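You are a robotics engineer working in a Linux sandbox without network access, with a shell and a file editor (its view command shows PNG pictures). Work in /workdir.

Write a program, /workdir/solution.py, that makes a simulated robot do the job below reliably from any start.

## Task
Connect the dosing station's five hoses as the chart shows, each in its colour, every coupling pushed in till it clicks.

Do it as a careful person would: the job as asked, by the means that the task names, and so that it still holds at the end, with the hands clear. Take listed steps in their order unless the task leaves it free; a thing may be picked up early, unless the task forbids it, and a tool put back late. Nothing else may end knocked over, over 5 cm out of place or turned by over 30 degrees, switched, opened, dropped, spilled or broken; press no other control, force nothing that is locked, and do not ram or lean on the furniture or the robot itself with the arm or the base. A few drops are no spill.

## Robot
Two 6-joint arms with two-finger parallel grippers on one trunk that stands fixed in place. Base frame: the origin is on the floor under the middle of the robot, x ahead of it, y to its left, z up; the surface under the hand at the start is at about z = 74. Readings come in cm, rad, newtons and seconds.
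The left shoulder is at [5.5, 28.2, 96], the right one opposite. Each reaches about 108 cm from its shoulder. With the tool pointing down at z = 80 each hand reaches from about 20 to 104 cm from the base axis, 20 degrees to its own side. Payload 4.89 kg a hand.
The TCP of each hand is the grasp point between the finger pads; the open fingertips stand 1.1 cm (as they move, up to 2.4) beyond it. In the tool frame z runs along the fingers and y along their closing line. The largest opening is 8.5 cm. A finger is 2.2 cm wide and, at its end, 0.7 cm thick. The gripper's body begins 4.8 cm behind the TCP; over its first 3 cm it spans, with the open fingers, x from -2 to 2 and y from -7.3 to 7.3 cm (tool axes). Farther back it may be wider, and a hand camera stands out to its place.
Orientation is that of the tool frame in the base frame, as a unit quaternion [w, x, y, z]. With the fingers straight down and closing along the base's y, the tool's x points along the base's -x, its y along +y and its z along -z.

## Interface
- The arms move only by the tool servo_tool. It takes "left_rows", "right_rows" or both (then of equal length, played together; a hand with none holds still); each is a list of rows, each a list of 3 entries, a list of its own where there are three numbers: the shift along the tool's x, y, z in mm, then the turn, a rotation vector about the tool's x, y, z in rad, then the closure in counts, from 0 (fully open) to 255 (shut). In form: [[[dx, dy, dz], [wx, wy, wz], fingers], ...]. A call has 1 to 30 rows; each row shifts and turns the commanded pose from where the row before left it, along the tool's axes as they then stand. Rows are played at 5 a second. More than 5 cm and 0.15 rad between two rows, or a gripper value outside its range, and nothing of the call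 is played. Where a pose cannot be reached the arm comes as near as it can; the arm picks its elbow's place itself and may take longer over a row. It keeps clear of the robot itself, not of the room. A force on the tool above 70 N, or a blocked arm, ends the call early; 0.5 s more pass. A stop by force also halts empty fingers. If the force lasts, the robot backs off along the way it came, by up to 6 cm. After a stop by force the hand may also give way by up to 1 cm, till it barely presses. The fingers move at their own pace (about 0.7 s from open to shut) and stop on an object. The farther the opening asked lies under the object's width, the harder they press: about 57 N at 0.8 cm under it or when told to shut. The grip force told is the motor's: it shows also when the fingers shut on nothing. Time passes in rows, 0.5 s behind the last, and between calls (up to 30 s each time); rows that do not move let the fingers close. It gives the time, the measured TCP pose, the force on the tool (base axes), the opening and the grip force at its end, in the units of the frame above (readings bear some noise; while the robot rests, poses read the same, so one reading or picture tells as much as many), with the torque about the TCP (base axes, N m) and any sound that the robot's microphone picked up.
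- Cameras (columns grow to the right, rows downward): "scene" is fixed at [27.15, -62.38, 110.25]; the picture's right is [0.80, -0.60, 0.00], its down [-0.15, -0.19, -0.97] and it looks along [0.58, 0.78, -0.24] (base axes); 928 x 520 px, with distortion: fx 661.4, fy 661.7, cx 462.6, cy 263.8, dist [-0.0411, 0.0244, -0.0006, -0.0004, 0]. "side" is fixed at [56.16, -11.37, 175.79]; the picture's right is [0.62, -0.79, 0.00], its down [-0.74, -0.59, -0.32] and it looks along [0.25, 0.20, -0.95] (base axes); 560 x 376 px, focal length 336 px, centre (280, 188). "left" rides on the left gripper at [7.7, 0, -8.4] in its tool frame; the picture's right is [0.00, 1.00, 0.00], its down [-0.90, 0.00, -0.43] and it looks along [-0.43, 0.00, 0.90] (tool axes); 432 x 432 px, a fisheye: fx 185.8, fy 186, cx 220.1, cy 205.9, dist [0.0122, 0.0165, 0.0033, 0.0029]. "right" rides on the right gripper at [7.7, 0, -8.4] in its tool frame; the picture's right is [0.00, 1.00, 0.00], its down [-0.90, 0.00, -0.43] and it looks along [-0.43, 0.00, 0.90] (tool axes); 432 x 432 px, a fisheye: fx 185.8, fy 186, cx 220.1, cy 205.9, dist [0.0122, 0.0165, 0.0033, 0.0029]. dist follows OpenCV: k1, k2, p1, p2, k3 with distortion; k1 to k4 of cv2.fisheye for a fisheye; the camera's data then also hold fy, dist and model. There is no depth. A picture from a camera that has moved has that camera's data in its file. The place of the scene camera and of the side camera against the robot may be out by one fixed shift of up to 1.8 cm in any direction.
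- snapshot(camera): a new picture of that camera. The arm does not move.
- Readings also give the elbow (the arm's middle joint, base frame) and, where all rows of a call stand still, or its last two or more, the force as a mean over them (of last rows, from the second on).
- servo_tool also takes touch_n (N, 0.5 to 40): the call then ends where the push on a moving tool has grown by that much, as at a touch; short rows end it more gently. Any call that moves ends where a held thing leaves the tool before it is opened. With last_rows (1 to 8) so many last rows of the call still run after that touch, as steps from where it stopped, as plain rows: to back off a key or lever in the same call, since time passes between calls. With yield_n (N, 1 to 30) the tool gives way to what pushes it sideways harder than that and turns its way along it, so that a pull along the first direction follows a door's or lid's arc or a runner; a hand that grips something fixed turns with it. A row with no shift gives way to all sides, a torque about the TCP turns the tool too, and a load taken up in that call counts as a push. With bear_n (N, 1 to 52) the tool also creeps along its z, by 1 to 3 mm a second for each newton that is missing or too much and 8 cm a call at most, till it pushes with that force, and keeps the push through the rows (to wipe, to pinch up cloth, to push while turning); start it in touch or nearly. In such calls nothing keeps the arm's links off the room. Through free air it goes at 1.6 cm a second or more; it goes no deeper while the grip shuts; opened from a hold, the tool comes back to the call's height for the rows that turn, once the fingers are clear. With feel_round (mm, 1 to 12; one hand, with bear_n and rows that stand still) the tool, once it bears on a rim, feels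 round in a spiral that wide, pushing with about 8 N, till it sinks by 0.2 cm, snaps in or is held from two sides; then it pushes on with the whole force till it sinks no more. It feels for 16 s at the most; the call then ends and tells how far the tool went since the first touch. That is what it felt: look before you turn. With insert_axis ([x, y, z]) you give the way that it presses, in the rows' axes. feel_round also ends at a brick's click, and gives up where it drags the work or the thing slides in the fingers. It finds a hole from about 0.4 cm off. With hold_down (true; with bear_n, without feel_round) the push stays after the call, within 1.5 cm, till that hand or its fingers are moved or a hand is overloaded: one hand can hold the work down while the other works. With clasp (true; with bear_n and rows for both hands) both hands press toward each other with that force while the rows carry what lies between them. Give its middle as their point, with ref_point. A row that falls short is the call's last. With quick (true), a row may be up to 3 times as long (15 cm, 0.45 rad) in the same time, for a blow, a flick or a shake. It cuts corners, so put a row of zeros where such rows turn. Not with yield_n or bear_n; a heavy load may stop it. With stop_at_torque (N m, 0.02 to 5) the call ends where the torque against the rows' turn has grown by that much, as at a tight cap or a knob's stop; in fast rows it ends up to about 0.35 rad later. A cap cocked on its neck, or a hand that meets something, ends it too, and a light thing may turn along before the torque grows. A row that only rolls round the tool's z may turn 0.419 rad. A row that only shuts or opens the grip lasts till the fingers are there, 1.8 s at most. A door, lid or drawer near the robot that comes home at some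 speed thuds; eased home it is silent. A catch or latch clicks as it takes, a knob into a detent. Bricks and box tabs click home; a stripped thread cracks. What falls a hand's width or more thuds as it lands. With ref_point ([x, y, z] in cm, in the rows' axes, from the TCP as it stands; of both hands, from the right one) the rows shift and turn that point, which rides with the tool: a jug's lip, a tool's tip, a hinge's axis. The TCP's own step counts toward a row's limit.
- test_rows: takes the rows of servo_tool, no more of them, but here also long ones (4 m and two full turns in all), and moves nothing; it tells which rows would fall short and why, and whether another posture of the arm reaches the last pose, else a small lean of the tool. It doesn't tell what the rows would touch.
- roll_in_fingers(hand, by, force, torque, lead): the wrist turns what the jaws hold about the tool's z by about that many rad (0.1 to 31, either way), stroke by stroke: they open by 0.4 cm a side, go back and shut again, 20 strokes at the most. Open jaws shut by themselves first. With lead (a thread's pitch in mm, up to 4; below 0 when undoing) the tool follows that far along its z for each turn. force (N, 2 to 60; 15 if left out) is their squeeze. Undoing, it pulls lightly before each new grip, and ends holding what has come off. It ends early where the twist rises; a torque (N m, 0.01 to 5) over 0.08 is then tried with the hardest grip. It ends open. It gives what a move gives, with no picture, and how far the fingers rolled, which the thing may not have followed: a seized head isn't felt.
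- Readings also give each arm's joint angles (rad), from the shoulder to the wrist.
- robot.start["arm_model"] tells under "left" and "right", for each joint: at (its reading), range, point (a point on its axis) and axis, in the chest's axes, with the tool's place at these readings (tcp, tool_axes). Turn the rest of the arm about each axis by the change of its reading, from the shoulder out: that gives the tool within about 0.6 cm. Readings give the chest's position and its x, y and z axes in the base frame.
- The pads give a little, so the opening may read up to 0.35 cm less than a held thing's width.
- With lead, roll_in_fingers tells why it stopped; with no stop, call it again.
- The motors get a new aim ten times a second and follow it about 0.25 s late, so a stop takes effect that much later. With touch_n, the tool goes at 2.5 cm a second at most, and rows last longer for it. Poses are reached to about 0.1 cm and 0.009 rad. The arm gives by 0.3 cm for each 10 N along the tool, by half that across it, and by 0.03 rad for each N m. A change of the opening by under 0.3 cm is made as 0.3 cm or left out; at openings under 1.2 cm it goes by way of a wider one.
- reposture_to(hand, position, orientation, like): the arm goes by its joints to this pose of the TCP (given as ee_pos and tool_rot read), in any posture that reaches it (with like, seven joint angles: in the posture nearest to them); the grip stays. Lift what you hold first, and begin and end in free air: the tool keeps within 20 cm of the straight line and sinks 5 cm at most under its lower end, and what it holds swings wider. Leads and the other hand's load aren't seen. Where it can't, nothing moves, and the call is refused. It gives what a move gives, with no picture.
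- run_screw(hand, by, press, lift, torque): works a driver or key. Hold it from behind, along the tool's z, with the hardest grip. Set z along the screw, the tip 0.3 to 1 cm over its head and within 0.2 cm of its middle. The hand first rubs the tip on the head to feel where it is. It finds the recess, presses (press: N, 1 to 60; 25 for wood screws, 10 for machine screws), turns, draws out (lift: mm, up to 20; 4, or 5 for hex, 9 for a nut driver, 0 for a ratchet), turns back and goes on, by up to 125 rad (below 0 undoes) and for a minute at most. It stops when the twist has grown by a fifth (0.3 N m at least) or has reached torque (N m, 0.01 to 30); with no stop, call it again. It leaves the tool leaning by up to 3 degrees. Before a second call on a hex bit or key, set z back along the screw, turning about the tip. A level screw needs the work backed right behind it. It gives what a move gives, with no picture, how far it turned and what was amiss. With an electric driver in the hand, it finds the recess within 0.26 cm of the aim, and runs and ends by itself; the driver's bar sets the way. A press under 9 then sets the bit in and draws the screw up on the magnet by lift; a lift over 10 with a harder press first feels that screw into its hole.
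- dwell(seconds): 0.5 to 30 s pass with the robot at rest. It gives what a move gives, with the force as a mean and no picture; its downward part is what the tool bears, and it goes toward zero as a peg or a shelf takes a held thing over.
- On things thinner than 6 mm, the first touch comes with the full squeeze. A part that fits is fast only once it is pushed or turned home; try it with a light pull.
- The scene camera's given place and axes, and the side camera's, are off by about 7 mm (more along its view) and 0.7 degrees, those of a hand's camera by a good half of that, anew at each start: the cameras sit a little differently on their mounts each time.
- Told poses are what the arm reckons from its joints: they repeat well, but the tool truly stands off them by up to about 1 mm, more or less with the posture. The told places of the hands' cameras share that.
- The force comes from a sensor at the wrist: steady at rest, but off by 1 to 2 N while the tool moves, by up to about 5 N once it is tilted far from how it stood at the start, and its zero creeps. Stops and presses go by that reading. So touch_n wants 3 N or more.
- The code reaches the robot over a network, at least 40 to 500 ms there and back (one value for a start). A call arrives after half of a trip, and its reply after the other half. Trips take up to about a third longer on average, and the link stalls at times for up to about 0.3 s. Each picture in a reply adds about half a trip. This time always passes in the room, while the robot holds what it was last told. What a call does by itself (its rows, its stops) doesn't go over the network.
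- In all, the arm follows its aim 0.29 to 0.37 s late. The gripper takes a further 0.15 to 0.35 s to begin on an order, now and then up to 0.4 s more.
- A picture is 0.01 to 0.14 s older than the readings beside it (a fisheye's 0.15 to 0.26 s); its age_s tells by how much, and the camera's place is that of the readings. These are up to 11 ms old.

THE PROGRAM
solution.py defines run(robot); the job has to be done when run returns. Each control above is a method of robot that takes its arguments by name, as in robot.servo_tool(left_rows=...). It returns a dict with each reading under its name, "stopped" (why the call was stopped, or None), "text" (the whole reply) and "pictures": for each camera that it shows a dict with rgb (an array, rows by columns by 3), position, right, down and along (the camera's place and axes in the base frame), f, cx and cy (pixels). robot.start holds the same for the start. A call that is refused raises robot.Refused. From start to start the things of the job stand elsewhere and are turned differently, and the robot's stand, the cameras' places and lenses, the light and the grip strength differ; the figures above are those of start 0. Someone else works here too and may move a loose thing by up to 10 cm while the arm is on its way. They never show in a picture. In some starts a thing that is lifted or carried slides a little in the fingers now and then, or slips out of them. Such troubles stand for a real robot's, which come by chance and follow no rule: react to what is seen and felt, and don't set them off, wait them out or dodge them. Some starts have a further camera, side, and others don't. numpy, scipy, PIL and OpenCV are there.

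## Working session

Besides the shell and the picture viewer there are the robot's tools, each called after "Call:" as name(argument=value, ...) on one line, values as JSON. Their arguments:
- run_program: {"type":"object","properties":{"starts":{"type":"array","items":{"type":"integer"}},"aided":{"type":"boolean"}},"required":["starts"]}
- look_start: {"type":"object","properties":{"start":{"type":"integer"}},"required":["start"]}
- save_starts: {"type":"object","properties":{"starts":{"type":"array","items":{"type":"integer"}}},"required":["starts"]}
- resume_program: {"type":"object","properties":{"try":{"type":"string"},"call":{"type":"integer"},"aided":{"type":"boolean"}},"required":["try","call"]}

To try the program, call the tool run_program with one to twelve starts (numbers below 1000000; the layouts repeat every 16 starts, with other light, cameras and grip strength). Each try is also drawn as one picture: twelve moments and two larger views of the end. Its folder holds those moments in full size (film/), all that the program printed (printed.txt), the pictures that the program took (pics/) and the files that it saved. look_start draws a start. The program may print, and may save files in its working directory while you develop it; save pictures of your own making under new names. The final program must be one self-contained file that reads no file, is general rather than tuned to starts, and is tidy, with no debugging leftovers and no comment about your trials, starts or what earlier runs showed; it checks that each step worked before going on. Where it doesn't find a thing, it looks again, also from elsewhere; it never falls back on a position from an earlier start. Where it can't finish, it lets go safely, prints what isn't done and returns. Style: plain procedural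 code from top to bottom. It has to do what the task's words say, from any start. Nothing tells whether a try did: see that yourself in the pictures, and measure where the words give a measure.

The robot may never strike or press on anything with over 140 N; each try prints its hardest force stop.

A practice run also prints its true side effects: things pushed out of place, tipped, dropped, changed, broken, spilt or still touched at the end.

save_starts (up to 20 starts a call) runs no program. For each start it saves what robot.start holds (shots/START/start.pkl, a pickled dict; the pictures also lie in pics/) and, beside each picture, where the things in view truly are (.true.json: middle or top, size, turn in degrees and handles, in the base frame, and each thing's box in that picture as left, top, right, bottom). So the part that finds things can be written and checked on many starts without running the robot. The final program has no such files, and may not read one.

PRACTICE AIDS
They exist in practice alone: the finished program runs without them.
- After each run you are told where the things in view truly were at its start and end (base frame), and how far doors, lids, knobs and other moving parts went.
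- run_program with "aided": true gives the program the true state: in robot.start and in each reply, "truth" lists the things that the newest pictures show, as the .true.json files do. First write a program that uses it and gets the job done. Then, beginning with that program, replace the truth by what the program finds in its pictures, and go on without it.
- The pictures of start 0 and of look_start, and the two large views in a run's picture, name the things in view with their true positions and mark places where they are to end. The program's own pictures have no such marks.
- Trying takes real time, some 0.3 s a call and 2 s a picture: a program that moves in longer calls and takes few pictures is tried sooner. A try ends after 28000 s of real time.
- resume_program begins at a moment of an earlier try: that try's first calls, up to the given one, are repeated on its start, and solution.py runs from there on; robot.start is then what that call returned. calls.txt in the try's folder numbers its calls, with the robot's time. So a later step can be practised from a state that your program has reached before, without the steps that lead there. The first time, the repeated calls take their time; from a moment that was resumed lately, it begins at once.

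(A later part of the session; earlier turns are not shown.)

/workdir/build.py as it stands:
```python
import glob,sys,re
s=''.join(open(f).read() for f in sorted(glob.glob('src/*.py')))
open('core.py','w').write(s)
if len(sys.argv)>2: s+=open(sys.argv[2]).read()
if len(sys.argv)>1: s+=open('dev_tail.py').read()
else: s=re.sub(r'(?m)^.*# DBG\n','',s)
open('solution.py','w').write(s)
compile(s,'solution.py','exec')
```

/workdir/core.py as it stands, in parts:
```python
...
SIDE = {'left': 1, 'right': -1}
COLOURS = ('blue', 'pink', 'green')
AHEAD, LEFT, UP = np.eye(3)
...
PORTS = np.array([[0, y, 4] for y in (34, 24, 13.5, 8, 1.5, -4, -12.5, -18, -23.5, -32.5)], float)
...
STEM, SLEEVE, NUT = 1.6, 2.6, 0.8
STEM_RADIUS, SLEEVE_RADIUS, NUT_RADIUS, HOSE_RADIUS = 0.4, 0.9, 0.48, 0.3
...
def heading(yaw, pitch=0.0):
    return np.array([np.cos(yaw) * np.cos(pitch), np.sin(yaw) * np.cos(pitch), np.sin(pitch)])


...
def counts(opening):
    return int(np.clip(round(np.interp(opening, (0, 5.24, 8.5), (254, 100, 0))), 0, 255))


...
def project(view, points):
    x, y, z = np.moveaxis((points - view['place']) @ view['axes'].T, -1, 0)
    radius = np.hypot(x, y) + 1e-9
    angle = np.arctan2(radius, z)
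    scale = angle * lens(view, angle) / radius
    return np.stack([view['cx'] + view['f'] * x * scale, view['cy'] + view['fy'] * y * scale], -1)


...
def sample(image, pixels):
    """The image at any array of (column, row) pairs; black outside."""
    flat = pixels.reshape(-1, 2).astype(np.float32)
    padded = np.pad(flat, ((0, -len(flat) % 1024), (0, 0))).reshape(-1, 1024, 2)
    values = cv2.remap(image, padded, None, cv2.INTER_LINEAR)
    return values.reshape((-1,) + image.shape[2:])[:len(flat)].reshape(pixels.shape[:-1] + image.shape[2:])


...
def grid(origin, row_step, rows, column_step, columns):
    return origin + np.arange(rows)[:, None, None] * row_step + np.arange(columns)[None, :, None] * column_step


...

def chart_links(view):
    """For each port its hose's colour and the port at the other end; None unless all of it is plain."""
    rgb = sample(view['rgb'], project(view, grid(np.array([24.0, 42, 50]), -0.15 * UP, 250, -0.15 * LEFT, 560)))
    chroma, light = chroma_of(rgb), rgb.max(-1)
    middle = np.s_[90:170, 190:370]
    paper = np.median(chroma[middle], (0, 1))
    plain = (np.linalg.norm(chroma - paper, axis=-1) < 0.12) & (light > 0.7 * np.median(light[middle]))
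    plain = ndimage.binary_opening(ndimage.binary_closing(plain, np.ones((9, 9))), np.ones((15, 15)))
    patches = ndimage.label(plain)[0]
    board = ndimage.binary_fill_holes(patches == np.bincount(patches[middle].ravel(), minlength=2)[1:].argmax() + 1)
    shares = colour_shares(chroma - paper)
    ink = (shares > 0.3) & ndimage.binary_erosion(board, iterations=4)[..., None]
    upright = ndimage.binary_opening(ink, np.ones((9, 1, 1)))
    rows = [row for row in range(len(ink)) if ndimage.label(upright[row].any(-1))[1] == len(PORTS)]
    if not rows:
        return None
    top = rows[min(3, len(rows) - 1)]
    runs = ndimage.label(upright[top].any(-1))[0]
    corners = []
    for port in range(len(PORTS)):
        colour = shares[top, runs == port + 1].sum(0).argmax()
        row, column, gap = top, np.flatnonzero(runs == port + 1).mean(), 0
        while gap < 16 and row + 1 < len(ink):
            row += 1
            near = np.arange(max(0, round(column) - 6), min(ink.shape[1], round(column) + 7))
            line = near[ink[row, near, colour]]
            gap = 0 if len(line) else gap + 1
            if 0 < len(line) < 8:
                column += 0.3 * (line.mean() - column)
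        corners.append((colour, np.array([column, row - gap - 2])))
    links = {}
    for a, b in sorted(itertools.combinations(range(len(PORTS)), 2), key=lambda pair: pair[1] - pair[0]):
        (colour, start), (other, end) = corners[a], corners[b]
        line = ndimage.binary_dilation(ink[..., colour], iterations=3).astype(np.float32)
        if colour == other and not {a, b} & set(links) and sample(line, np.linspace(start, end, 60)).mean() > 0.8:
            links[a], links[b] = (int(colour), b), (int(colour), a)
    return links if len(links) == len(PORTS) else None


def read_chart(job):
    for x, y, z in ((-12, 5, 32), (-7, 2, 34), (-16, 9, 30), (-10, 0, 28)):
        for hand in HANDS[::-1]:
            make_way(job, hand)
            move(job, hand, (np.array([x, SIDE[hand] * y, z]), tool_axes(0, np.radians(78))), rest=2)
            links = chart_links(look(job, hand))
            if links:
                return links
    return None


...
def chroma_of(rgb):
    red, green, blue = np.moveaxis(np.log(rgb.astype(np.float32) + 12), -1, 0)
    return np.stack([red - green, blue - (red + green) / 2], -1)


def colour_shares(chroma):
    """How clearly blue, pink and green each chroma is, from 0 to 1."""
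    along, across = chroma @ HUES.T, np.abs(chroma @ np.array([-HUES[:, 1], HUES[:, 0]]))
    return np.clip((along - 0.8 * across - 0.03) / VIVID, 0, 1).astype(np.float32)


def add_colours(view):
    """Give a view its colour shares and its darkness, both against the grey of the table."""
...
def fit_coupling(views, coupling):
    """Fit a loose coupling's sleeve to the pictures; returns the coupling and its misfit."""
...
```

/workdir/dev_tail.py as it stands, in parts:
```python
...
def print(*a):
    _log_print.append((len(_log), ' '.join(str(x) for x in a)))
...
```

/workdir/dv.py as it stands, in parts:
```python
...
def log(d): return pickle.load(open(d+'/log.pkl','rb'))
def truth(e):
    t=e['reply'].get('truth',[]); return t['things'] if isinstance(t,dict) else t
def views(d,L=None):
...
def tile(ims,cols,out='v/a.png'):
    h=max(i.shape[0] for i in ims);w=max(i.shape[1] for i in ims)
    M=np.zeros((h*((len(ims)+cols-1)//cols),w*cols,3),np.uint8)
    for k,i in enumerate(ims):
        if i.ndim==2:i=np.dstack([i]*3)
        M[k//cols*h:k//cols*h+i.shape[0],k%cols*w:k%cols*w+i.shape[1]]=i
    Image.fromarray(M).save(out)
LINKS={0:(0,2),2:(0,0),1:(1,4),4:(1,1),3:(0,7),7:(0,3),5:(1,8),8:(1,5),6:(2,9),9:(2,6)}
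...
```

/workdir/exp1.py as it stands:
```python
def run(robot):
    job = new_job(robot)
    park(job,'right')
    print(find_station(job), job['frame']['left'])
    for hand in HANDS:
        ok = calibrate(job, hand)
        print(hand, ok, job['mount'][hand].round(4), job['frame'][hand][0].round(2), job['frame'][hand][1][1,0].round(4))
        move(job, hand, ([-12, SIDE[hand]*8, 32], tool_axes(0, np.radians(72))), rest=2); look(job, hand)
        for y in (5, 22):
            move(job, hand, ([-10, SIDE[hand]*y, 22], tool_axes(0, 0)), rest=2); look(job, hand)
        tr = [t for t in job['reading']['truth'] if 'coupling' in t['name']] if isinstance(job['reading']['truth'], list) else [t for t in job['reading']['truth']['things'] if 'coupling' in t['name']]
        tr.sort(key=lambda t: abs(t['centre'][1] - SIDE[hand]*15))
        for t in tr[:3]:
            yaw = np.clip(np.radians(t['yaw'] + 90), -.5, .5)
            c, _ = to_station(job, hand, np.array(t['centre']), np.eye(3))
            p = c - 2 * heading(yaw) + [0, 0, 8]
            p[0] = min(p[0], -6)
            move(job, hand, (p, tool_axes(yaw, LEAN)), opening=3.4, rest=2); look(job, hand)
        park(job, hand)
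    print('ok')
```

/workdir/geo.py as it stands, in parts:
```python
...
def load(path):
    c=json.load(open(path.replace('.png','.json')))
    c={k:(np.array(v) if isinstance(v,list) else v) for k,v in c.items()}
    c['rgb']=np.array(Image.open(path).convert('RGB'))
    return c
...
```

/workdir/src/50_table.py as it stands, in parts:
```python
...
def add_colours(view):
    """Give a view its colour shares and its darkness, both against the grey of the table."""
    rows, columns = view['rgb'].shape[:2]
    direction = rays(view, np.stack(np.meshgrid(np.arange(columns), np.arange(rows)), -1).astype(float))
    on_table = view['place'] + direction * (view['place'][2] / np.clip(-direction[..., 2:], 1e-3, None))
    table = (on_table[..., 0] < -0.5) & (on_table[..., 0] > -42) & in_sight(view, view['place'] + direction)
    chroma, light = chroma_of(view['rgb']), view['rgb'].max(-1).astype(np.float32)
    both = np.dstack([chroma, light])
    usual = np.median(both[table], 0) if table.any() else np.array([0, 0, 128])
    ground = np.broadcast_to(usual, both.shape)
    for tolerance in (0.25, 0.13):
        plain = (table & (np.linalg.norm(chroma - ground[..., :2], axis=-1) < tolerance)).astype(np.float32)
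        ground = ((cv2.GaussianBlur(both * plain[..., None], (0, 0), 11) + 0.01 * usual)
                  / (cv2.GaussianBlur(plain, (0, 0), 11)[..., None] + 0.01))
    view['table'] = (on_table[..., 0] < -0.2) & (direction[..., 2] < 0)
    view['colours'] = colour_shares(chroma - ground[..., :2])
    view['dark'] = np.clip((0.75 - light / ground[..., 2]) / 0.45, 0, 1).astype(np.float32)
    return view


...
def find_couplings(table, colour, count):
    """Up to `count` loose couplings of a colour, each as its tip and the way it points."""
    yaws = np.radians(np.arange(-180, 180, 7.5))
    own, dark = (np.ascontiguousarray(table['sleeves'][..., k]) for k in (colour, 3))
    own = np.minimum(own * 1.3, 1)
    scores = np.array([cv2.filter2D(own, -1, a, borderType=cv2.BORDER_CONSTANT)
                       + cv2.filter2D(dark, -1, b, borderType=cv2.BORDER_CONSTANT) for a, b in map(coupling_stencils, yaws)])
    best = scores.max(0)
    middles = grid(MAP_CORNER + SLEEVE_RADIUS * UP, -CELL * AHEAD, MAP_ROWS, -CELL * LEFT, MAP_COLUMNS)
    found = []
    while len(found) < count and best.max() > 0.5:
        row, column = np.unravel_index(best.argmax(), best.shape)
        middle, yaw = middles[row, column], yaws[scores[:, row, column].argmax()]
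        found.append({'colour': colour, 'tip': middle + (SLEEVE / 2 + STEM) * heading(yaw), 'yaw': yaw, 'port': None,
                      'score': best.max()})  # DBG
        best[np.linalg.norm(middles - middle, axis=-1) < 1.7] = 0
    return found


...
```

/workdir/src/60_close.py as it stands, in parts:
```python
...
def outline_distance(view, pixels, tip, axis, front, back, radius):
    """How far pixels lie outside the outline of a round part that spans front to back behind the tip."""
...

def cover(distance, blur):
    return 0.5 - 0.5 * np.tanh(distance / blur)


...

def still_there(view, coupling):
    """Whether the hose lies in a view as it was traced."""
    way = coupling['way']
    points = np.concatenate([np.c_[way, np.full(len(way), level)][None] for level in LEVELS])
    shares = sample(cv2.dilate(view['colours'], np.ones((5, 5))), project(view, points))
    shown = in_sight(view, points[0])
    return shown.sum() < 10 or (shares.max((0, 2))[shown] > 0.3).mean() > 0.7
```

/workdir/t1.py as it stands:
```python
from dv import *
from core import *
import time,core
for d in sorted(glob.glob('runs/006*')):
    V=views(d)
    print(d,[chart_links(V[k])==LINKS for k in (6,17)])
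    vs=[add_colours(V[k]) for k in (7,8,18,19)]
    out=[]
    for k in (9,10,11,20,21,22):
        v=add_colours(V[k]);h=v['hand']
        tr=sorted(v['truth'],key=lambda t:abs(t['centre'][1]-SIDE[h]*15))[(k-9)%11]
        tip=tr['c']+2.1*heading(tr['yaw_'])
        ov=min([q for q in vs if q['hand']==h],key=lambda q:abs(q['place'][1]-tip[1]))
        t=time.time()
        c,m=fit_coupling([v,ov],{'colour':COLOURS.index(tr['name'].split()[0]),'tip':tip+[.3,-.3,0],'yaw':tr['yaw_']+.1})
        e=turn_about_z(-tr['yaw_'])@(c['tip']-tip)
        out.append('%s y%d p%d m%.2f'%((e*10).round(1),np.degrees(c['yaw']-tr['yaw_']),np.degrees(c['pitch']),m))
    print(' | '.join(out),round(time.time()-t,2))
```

View /workdir/v/a.png

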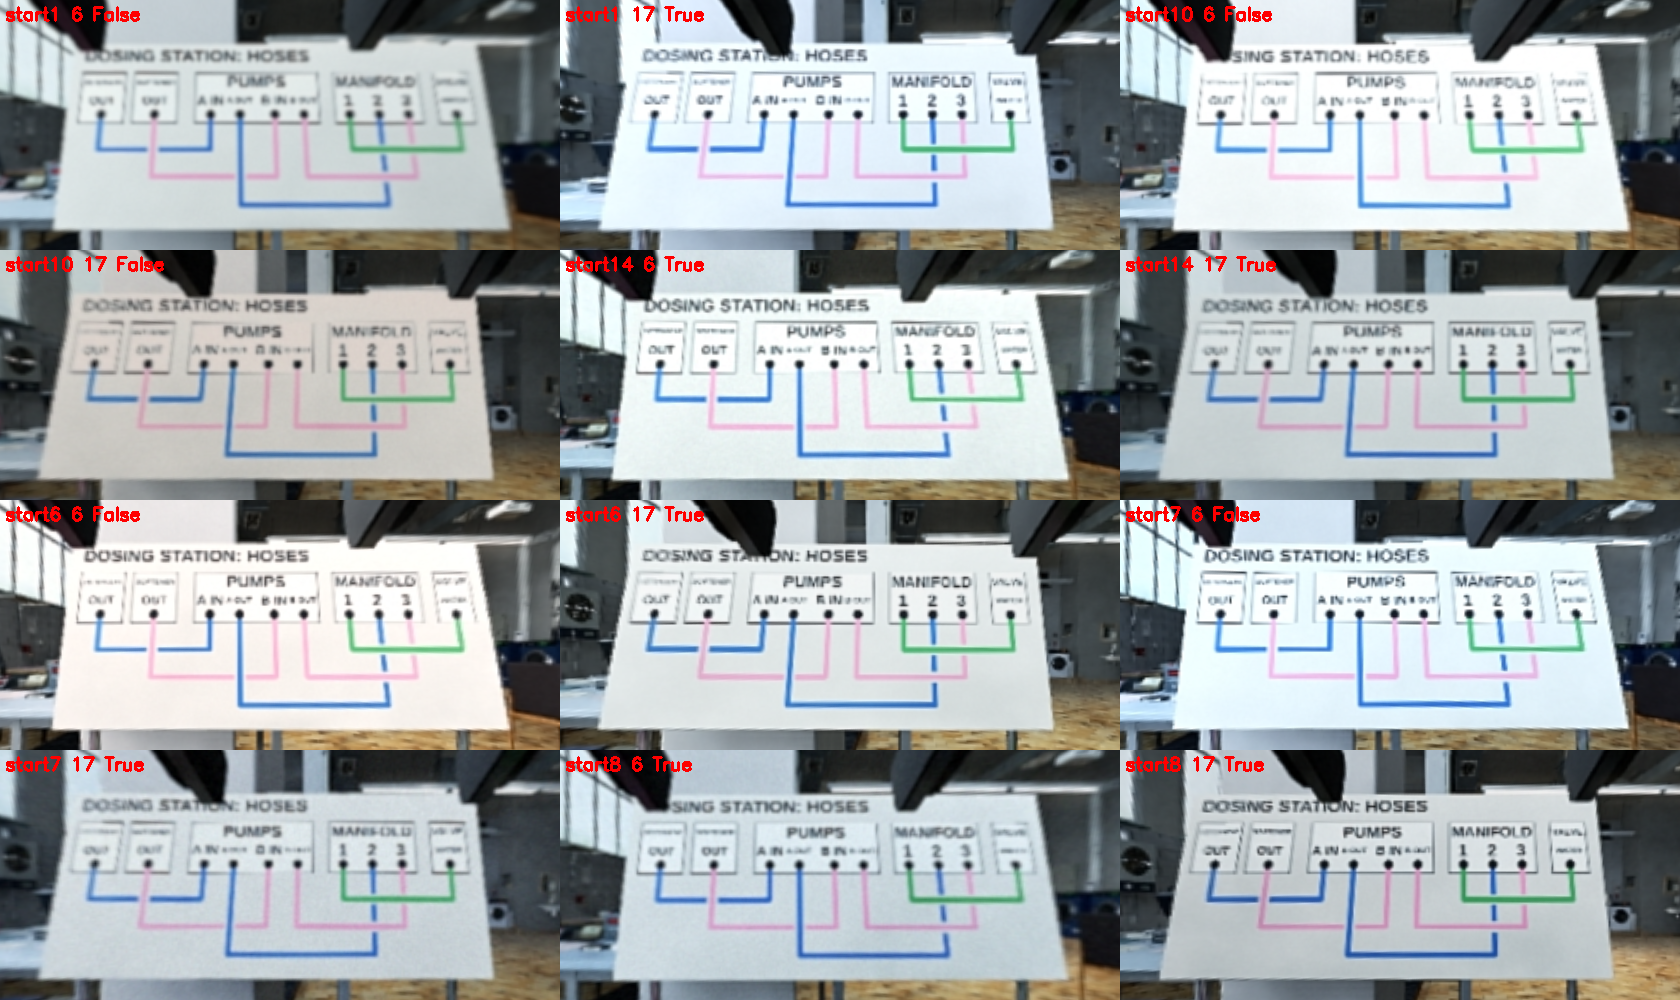

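```bash
cd /workdir && python3 - <<'E'
s=open('src/45_chart.py').read()
a=s.index('def chart_links'); b=s.index('def read_chart')
new='''def chart_links(view):
    """For each port its hose's colour and the port at the other end; None unless all of it is plain.

    Each hose is drawn as a level bar with a riser at either end, so the ten ends of the bars
    come in the order of the ports.
    """
    down = -0.15 * heading(0, np.radians(78))
    rgb = sample(view['rgb'], project(view, grid(np.array([28.0, 42, 50]), down, 250, -0.15 * LEFT, 560)))
    chroma, light = chroma_of(rgb), rgb.max(-1)
    middle = np.s_[90:170, 190:370]
    paper = np.median(chroma[middle], (0, 1))
    plain = (np.linalg.norm(chroma - paper, axis=-1) < 0.12) & (light > 0.7 * np.median(light[middle]))
    plain = ndimage.binary_opening(ndimage.binary_closing(plain, np.ones((9, 9))), np.ones((15, 15)))
    patches = ndimage.label(plain)[0]
    board = ndimage.binary_fill_holes(patches == np.bincount(patches[middle].ravel(), minlength=2)[1:].argmax() + 1)
    shares = colour_shares(chroma - paper) * ndimage.binary_erosion(board, iterations=4)[..., None]
    bars = []
    for colour in range(len(COLOURS)):
        level = ndimage.grey_opening(shares[..., colour], size=(1, 13))
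        ink = ndimage.binary_closing(level > max(0.1, 0.4 * level.max()), np.ones((3, 19)))
        bars += [(colour, columns.start, columns.stop) for _, columns in ndimage.find_objects(ndimage.label(ink)[0])
                 if columns.stop - columns.start > 25]
    ends = sorted(end for bar in bars for end in bar[1:])
    if len(ends) != len(PORTS) or np.abs(np.diff(ends) / np.ptp(ends) - np.diff(PORTS[:, 1]) / -np.ptp(PORTS[:, 1])).max() > 0.05:
        return None
    links = {}
    for colour, left, right in bars:
        links[ends.index(left)], links[ends.index(right)] = (colour, ends.index(right)), (colour, ends.index(left))
    return links


'''
open('src/45_chart.py','w').write(s[:a]+new+s[b:])
E
python3 build.py dev exp1.py && cat > t2.py <<'E'
from dv import *
from core import *
for d in sorted(glob.glob('runs/006*')):
    V=views(d)
    print([chart_links(V[k])==LINKS for k in (6,17)])
E
python3 t2.py; python3 t1.py
```

```text
[True, True]
[True, True]
[True, True]
[True, True]
[True, True]
[True, True]
runs/006_start1 [True, True]
[-1.4 -3.2 -2.5] y-4 p0 m0.22 | [-1.9  0.9 -0.9] y0 p0 m0.16 | [-0.9 -9.  -5. ] y-11 p-1 m0.29 | [-2.3 -0.1  1.3] y0 p1 m0.20 | [-1.6  0.1  1.3] y0 p1 m0.19 | [-2.5  0.8  2.9] y0 p1 m0.15 0.29
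runs/006_start10 [True, True]
[-0.8 -0.1  0.2] y0 p0 m0.18 | [-1.4  0.9  1.2] y0 p0 m0.15 | [-0.5 -2.6 -1.4] y-3 p-4 m0.25 | [-1.5  0.   0.9] y0 p1 m0.19 | [-2.   0.1  0.2] y0 p-1 m0.17 | [-0.1 -0.3  0.6] y0 p2 m0.22 0.34
runs/006_start14 [True, True]
[-1.1 -1.   1.1] y0 p-1 m0.23 | [-0.4 -5.3 -2.5] y-7 p-5 m0.26 | [ 0.5 -1.4 -1. ] y-1 p-1 m0.19 | [-1.7  3.2  1.3] y1 p2 m0.17 | [-1.1  1.8  1.5] y0 p3 m0.21 | [-0.9  3.2  0.9] y0 p1 m0.20 0.35
runs/006_start6 [True, True]
[ 1.8 -6.8 -2.1] y-8 p0 m0.34 | [ -0.9 -10.2   0.3] y-13 p0 m0.38 | [-0.7  0.1  2.2] y0 p0 m0.15 | [-1.2  0.   0. ] y-1 p0 m0.20 | [-0.7  2.6 -0.1] y0 p0 m0.13 | [-1.1  0.7  0.3] y-1 p0 m0.22 0.38
runs/006_start7 [True, True]
[-0.6  0.3 -0.2] y0 p-1 m0.14 | [-0.1 -7.5 -0.8] y-9 p0 m0.27 | [0.1 0.3 0.4] y0 p0 m0.15 | [-2.2  0.5  3.3] y0 p2 m0.22 | [-1.8  0.9  2.6] y0 p2 m0.22 | [-1.6 -0.8  1. ] y-2 p0 m0.19 0.33
runs/006_start8 [True, True]
[-2.3 -0.2  1.8] y0 p1 m0.18 | [-2.6  1.6 -0.2] y1 p-2 m0.13 | [-2.  11.4  2.9] y16 p2 m0.37 | [-0.4  1.2  0.2] y0 p-1 m0.14 | [-0.3  1.2 -0.4] y0 p-2 m0.16 | [-0.9 -0.   2.9] y-1 p1 m0.18 0.37
```

```bash
cd /workdir && cat > t2.py <<'E'
from dv import *
from core import *
def outl(im,v,tip,yaw,pitch,c0,S,col):
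    ax=heading(yaw,pitch)
    side=np.cross(UP,ax);side/=np.linalg.norm(side);a=np.arange(24)[:,None]*np.pi/12
    for f,b,r in((STEM,STEM+SLEEVE,SLEEVE_RADIUS),):
        rim=r*(np.cos(a)*side+np.sin(a)*np.cross(ax,side))
        p=(project(v,np.vstack([tip-f*ax+rim,tip-b*ax+rim]))-c0+.5)*S
        cv2.polylines(im,[cv2.convexHull(p.astype(np.int32))],True,col,1)
ims=[]
for d,k in (('1',11),('6',9),('6',10),('7',10),('8',11),('14',10),('1',20),('7',20)):
    V=views('runs/006_start'+d)
    vs=[add_colours(V[q]) for q in (7,8,18,19)]
    v=add_colours(V[k]);h=v['hand']
    tr=sorted(v['truth'],key=lambda t:abs(t['centre'][1]-SIDE[h]*15))[(k-9)%11]
    tip=tr['c']+2.1*heading(tr['yaw_'])
    ov=min([q for q in vs if q['hand']==h],key=lambda q:abs(q['place'][1]-tip[1]))
    c,m=fit_coupling([v,ov],{'colour':COLOURS.index(tr['name'].split()[0]),'tip':tip+[.3,-.3,0],'yaw':tr['yaw_']+.1})
    c0=np.round(project(v,tr['c'])).astype(int)-30;S=5
    for src in (v['rgb'],(v['colours'][...,c['colour']]*255).astype(np.uint8)):
        im=cv2.resize(src[c0[1]:c0[1]+70,c0[0]:c0[0]+60],None,fx=S,fy=S,interpolation=cv2.INTER_NEAREST)
        if im.ndim==2: im=np.dstack([im]*3).copy()
        outl(im,v,tip,tr['yaw_'],0,c0,S,(255,255,0));outl(im,v,c['tip'],c['yaw'],c['pitch'],c0,S,(255,0,0))
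        ims.append(im)
tile(ims,6)
E
python3 t2.py
```

```text
(no output)
```

View /workdir/v/a.png

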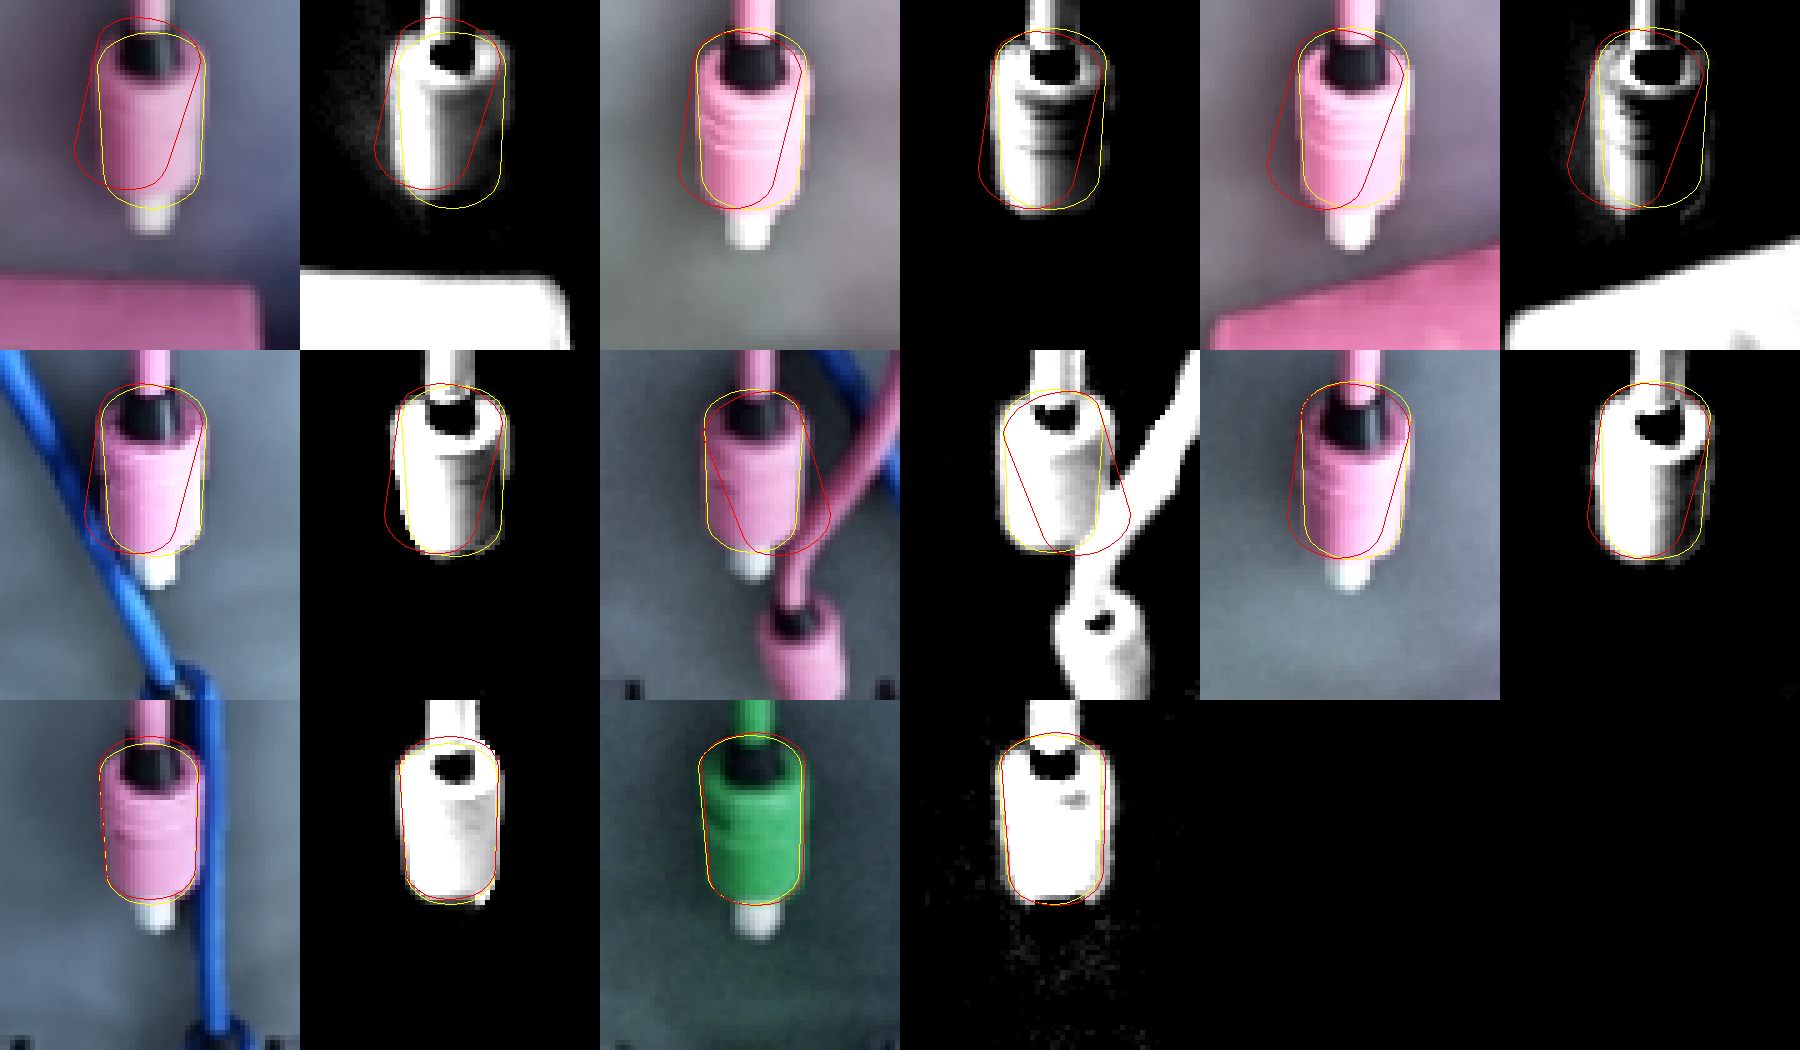

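```bash
cd /workdir && python3 - <<'E'
s=open('src/50_table.py').read()
s=s.replace("""    view['dark'] = np.clip((0.75 - light / ground[..., 2]) / 0.45, 0, 1).astype(np.float32)
""","""    view['dark'] = np.clip((0.75 - light / ground[..., 2]) / 0.45, 0, 1).astype(np.float32)
    view['bright'] = np.clip((light / ground[..., 2] - 1.12) / 0.3, 0, 1).astype(np.float32)
""")
s=s.replace(""", 'yaw': yaw, 'port': None,
                      'score': best.max()})  # DBG""",""", 'yaw': yaw, 'port': None})""")
open('src/50_table.py','w').write(s)
s=open('src/60_close.py').read()
a=s.index('def cover'); b=s.index('def still_there')
new='''def part_distances(view, pixels, tip, axis):
    """The outline distances of a coupling's stem, sleeve and nut."""
    return [outline_distance(view, pixels, tip, axis, front, front + length, radius) for front, length, radius in
            ((0, STEM, STEM_RADIUS), (STEM, SLEEVE, SLEEVE_RADIUS), (STEM + SLEEVE, NUT, NUT_RADIUS))]


def coupling_patch(view, colour, tip, axis, margin):
    """The pixels round a coupling, how much each looks like sleeve or stem, and how much it counts."""
    around = np.round(project(view, tip - 2.5 * axis)) + np.stack(np.mgrid[-45:46, -45:46], -1).reshape(-1, 2)
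    stem, sleeve, _ = part_distances(view, around, tip, axis)
    hose = outline_distance(view, around, tip, axis, STEM + SLEEVE + NUT, STEM + SLEEVE + 4, HOSE_RADIUS)
    pixels = around[(np.minimum(stem, sleeve) < margin) & (hose > 0.5 * margin)]
    shares = sample(view['colours'], pixels)
    seen = np.maximum(shares[:, colour] / max(0.8 * np.percentile(shares[:, colour], 85), 0.3), sample(view['bright'], pixels))
    weight = (np.delete(shares, colour, 1).max(1) < 0.3) * sample(view['table'].astype(np.float32), pixels)
    return view, pixels, np.clip(seen, 0, 1), weight


def patch_misses(patch, tip, axis, swell, blur):
    view, pixels, seen, weight = patch
    stem, sleeve, nut = part_distances(view, pixels, tip, axis)
    body, nut = (0.5 - 0.5 * np.tanh(distance / blur) for distance in (np.minimum(stem, sleeve) - swell, nut))
    return (body * (1 - nut) - seen) * weight


def fit_coupling(views, coupling):
    """Fit a loose coupling to the pictures; returns the coupling and its misfit."""
    def unpack(values):
        return values[:3] + (STEM + SLEEVE / 2) * heading(*values[3:5]), heading(*values[3:5])

    def misses(values):
        out = [patch_misses(patch, *unpack(values), values[5], blur) for patch in patches]
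        return np.concatenate(out + [[values[4] * 6, values[5] * 1.5, (values[2] - SLEEVE_RADIUS) * 0.7]])

    values = np.r_[coupling['tip'] - (STEM + SLEEVE / 2) * heading(coupling['yaw']), coupling['yaw'], 0, 0]
    for blur, margin in ((2.0, 11), (1.5, 6), (1.2, 4)):
        patches = [coupling_patch(view, coupling['colour'], *unpack(values), margin) for view in views]
        if margin > 10:
            aside = heading(values[3] + np.pi / 2)
            values = min((values + np.r_[aside * step + UP * rise, turn, 0, 0] for step in (-0.4, 0, 0.4)
                          for rise in (0, 0.6) for turn in (-0.15, 0, 0.15)), key=lambda v: np.abs(misses(v)).sum())
        fit = least_squares(misses, values, loss='soft_l1', f_scale=0.3, x_scale=[1, 1, 1, 0.3, 0.3, 3], max_nfev=25)
        values = fit.x
    return dict(coupling, tip=unpack(values)[0], yaw=values[3], pitch=values[4]), np.sqrt(np.mean(fit.fun ** 2))


'''
open('src/60_close.py','w').write(s[:a]+new+s[b:])
E
python3 build.py dev exp1.py; python3 t1.py
```

```text
runs/006_start1 [True, True]
[-2.3 -0.2 -1.7] y0 p-2 m0.17 | [-1.9  0.6 -0.5] y0 p0 m0.17 | [-2.3 -1.1 -1.3] y0 p-2 m0.20 | [-3.8  0.8  1.3] y0 p-1 m0.21 | [-2.6  1.   1.2] y0 p0 m0.21 | [-2.7  1.1  2.3] y0 p0 m0.15 0.41
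runs/006_start10 [True, True]
[-1.7  0.7 -0.2] y0 p-2 m0.18 | [-2.2  1.   1.2] y0 p-1 m0.15 | [-0.6 -0.3 -0.5] y0 p-3 m0.18 | [-2.1  0.3  0.3] y0 p-1 m0.18 | [-1.9  0.2  0.1] y0 p-2 m0.15 | [-1.3  0.6 -0.4] y1 p-1 m0.21 0.41
runs/006_start14 [True, True]
[-1.4  0.2  3.8] y1 p1 m0.18 | [-1.1 -0.7 -0.8] y0 p-6 m0.20 | [0.  0.2 0.4] y0 p0 m0.18 | [-1.8  2.5  1.1] y0 p1 m0.17 | [-2.5  2.   0.7] y0 p0 m0.24 | [-1.   3.1  2.6] y0 p3 m0.18 0.37
runs/006_start6 [True, True]
[-0.5 -0.4  0.8] y0 p-2 m0.18 | [-0.7 -1.1  1.2] y0 p-3 m0.21 | [-1.1  0.3  1.7] y0 p-1 m0.17 | [-2.4  1.3 -0.6] y0 p-3 m0.21 | [-0.5  2.6 -0.3] y0 p0 m0.16 | [-2.2  2.  -0.8] y0 p-4 m0.19 0.42
runs/006_start7 [True, True]
[-0.6  0.5  0. ] y0 p0 m0.16 | [ 0.  -0.7 -0.4] y0 p0 m0.18 | [0.3 0.6 0.2] y1 p0 m0.15 | [-1.9  0.5  1.5] y0 p0 m0.18 | [-1.8  1.   1.2] y0 p0 m0.19 | [-2.   1.   0.5] y0 p-1 m0.19 0.4
runs/006_start8 [True, True]
[-2.4  0.6  0.3] y0 p-1 m0.19 | [-1.7  1.5  0.1] y0 p-1 m0.13 | [-5.4  9.2 19.8] y15 p32 m0.35 | [-0.9  1.2  0.2] y0 p-2 m0.16 | [-0.1  1.4  0. ] y0 p-1 m0.17 | [-1.3  0.9  2. ] y0 p-1 m0.18 0.4
```

```bash
cd /workdir && python3 - <<'E'
s=open('src/60_close.py').read()
s=s.replace("""    return (body * (1 - nut) - seen) * weight
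""","""    miss = body * (1 - nut) - seen
    return np.maximum(miss, -0.45 - 0.55 * body) * weight
""")
s=s.replace("[[values[4] * 6, values[5] * 1.5, (values[2] - SLEEVE_RADIUS) * 0.7]]","[[values[5] * 1.5, (values[2] - SLEEVE_RADIUS) * 0.7], np.full(9, values[4] * 4)]")
open('src/60_close.py','w').write(s)
E
python3 build.py dev exp1.py; python3 t1.py
python3 - <<'E'
import pickle,numpy as np
s=pickle.load(open('/workdir/shots/0/start.pkl','rb'))
print(s.keys()); print(s['arm_model']['left'])
E
```

```text
runs/006_start1 [True, True]
[-2.3 -0.2 -1.6] y0 p-2 m0.17 | [-1.6  0.7 -0.7] y0 p0 m0.16 | [-2.2 -1.1 -1.2] y0 p-2 m0.20 | [-3.9  0.7  1.6] y0 p-1 m0.21 | [-2.4  1.   1.2] y0 p0 m0.20 | [-2.7  1.1  2.3] y0 p0 m0.15 0.39
runs/006_start10 [True, True]
[-1.6  0.7 -0.1] y0 p-2 m0.18 | [-2.2  1.   1.2] y0 p-1 m0.15 | [-0.5 -0.4 -0. ] y0 p-3 m0.18 | [-2.   0.3  0.3] y0 p-1 m0.18 | [-1.9  0.2  0.2] y0 p-1 m0.15 | [-1.1  0.6 -0.4] y1 p-1 m0.21 0.41
runs/006_start14 [True, True]
[-1.4  0.2  3.6] y1 p1 m0.17 | [-1.  -0.7 -0.7] y0 p-5 m0.20 | [0.  0.2 0.4] y0 p0 m0.18 | [-1.8  2.5  1. ] y0 p0 m0.16 | [-2.   2.   0.4] y0 p0 m0.21 | [-1.1  3.1  2.3] y0 p3 m0.18 0.35
runs/006_start6 [True, True]
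[-0.3 -0.4  0.8] y0 p-1 m0.18 | [-0.6 -1.1  1.4] y0 p-2 m0.21 | [-1.1  0.3  1.8] y0 p-1 m0.17 | [-2.5  1.3 -0.3] y0 p-2 m0.21 | [-0.5  2.6 -0.3] y0 p0 m0.16 | [-2.   2.  -0.7] y0 p-3 m0.19 0.35
runs/006_start7 [True, True]
[-0.6  0.5  0. ] y0 p0 m0.16 | [-0.  -0.6 -0.3] y0 p0 m0.17 | [0.3 0.7 0.2] y1 p0 m0.15 | [-1.8  0.5  1.4] y0 p0 m0.18 | [-1.8  1.   1.3] y0 p0 m0.19 | [-1.9  1.   0.5] y0 p-1 m0.19 0.38
runs/006_start8 [True, True]
[-2.3  0.6  0.4] y0 p-1 m0.19 | [-1.7  1.5  0.1] y0 p0 m0.13 | [-2.5  7.8  9.5] y11 p11 m0.30 | [-0.6  1.3  0.2] y1 p-1 m0.16 | [-0.   1.4  0.1] y0 p-1 m0.16 | [-1.3  0.9  2.1] y0 p-1 m0.18 0.35
dict_keys(['stopped', 'text', 't', 'left_ee_pos', 'left_tool_rot', 'left_ft_force', 'left_moment', 'left_width', 'left_grasp_force', 'left_joint angles', 'left_elbow', 'right_ee_pos', 'right_tool_rot', 'right_ft_force', 'right_moment', 'right_width', 'right_grasp_force', 'right_joint angles', 'right_elbow', 'chest position', 'chest axes', 'pictures', 'arm_model'])
{'at': [0.03787, 0.02932, 0.0, 1.6989, 1.7291, 1.57097, 0.0384], 'range': [[-2.96706, 2.96706], [-1.65806, 1.95477], [0.0, 0.0], [0.03491, 2.86234], [-1.15192, 4.76475], [-2.96706, 2.96706], [-3.05433, 3.05433]], 'point': [[6.0, 42.0, 0.0], [5.48, 28.21, 0.0], [5.48, 28.21, 0.0], [7.22, 41.25, 42.48], [45.91, 39.79, 36.34], [45.43, 27.1, 36.34], [55.43, 26.72, 26.34]], 'axis': [[0.0, 0.0, -1.0], [0.0378, 0.9993, 0.0], [0.0, 0.0, 0.0], [0.0378, 0.9993, 0.0], [-0.0378, -0.9993, 0.0], [0.9993, -0.0378, 0.0008], [-0.0008, -0.0001, 1.0]], 'slides': [False, False, False, False, False, False, False], 'tcp': [55.44, 26.72, 12.14], 'tool_axes': [[-1.0, -0.0006, -0.0008], [-0.0006, 1.0, 0.0001], [0.0008, 0.0001, -1.0]]}
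```

```bash
cd /workdir && python3 - <<'E'
import json,glob,collections
c=collections.Counter()
for s in range(16):
    names=set()
    for f in glob.glob('shots/%d/**/*.true.json'%s,recursive=True):
        t=json.load(open(f)); t=t['things'] if isinstance(t,dict) else t
        names|={x['name'] for x in t}
    c.update(names)
print(c)
from dv import *
L=log('runs/006_start1')
print(L[5]['reply']['text'][:900])
print([t for t in truth(L[-3])][:30])
E
```

```text
Counter({'green coupling': 16, 'green hose': 16, 'blue coupling': 16, 'blue hose': 16, 'pink hose': 16, 'pink coupling': 16})
t: 8.7
left_ee_pos: [70.21, 18.69, 86.01]
left_tool_rot: [0.283, 0.314, 0.901, -0.099]
left_ft_force: [-0.7, -1.7, 0.4]
left_mean force: [-0.76, -1.97, -0.11]
left_moment: [0.19, -0.08, 0.16]
left_width: 8.52
left_grasp_force: 0.1
left_joint angles: [0.024, 0.536, 0.0, 1.969, 3.011, 1.216, -0.555]
left_elbow: [27.7, 40.79, 132.5]
right_ee_pos: [52.0, -43.97, 99.99]
right_tool_rot: [0.0, 0.0, 1.0, 0.0]
right_ft_force: [-0.4, 0.3, 0.4]
right_mean force: [-0.31, 0.24, 0.15]
right_moment: [-0.03, -0.05, -0.02]
right_width: 8.52
right_grasp_force: 0.0
right_joint angles: [-0.339, -0.058, 0.0, 2.0, 1.943, 1.571, -0.339]
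right_elbow: [3.9, -40.5, 138.4]
left joints allow a turn about the tool's z of: [2.443, -3.491]
chest position: [0.01, 0.01, 96.01]
chest axes: [[1.0, 0.0, 0.0], [0.0, 1.0, 0.0], [0.0, 0.0, 1.0]]
[{'name': 'blue hose', 'centre': [50.3, 24.5, 74.4], 'corners': [[60.2, 20.6, 74.9], [59.6, 29.6, 74.9], [44.1, 27.7, 74.3], [43.9, 20.7, 74.3]], 'top_z': 74.9}, {'name': 'blue coupling', 'centre': [62.3, 29.8, 74.9], 'size': [1.8, 1.8, 4.2], 'yaw': -86.0, 'tilt': 90, 'foot_top_z': [74.0, 75.8]}, {'name': 'blue coupling', 'centre': [62.9, 20.8, 74.9], 'size': [1.8, 1.8, 4.2], 'yaw': -86.0, 'tilt': 90, 'foot_top_z': [74.0, 75.8]}, {'name': 'pink hose', 'centre': [62.8, 15.3, 74.4], 'corners': [[72.8, 12.0, 74.9], [71.9, 21.0, 74.9], [56.2, 17.5, 74.3], [56.5, 11.1, 74.3]], 'top_z': 74.9}, {'name': 'pink coupling', 'centre': [74.6, 21.3, 74.9], 'size': [1.8, 1.8, 4.2], 'yaw': -85.0, 'tilt': 90, 'foot_top_z': [74.0, 75.8]}, {'name': 'pink coupling', 'centre': [75.5, 12.3, 74.9], 'size': [1.8, 1.8, 4.2], 'yaw': -85.0, 'tilt': 90, 'foot_top_z': [74.0, 75.8]}, {'name': 'blue hose', 'centre': [61.5, -5.2, 74.4], 'corners': [[71.0, -0.9, 74.9], [55.4, -1.5, 74.3], [54.5, -7.9, 74.3], [71.3, -9.9, 74.9]], 'top_z': 74.9}, {'name': 'blue coupling', 'centre': [73.7, -0.8, 74.9], 'size': [1.8, 1.8, 4.2], 'yaw': -88.0, 'tilt': 90, 'foot_top_z': [74.0, 75.8]}, {'name': 'blue coupling', 'centre': [74.0, -9.8, 74.9], 'size': [1.8, 1.8, 4.2], 'yaw': -88.0, 'tilt': 90, 'foot_top_z': [74.0, 75.8]}, {'name': 'pink hose', 'centre': [52.2, -14.2, 74.4], 'corners': [[62.2, -10.6, 74.9], [46.6, -10.2, 74.3], [45.3, -17.0, 74.3], [61.4, -19.5, 74.9]], 'top_z': 74.9}, {'name': 'pink coupling', 'centre': [64.9, -10.8, 74.9], 'size': [1.8, 1.8, 4.2], 'yaw': -95.0, 'tilt': 90, 'foot_top_z': [74.0, 75.8]}, {'name':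 'pink coupling', 'centre': [64.1, -19.8, 74.9], 'size': [1.8, 1.8, 4.2], 'yaw': -95.0, 'tilt': 90, 'foot_top_z': [74.0, 75.8]}, {'name': 'green hose', 'centre': [53.5, -34.1, 74.4], 'corners': [[63.3, -38.3, 74.9], [63.0, -29.3, 74.9], [46.7, -31.0, 74.3], [47.6, -38.1, 74.3]], 'top_z': 74.9}, {'name': 'green coupling', 'centre': [65.7, -29.2, 74.9], 'size': [1.8, 1.8, 4.2], 'yaw': -88.0, 'tilt': 90, 'foot_top_z': [74.0, 75.8]}, {'name': 'green coupling', 'centre': [66.0, -38.2, 74.9], 'size': [1.8, 1.8, 4.2], 'yaw': -88.0, 'tilt': 90, 'foot_top_z': [74.0, 75.8]}]
```

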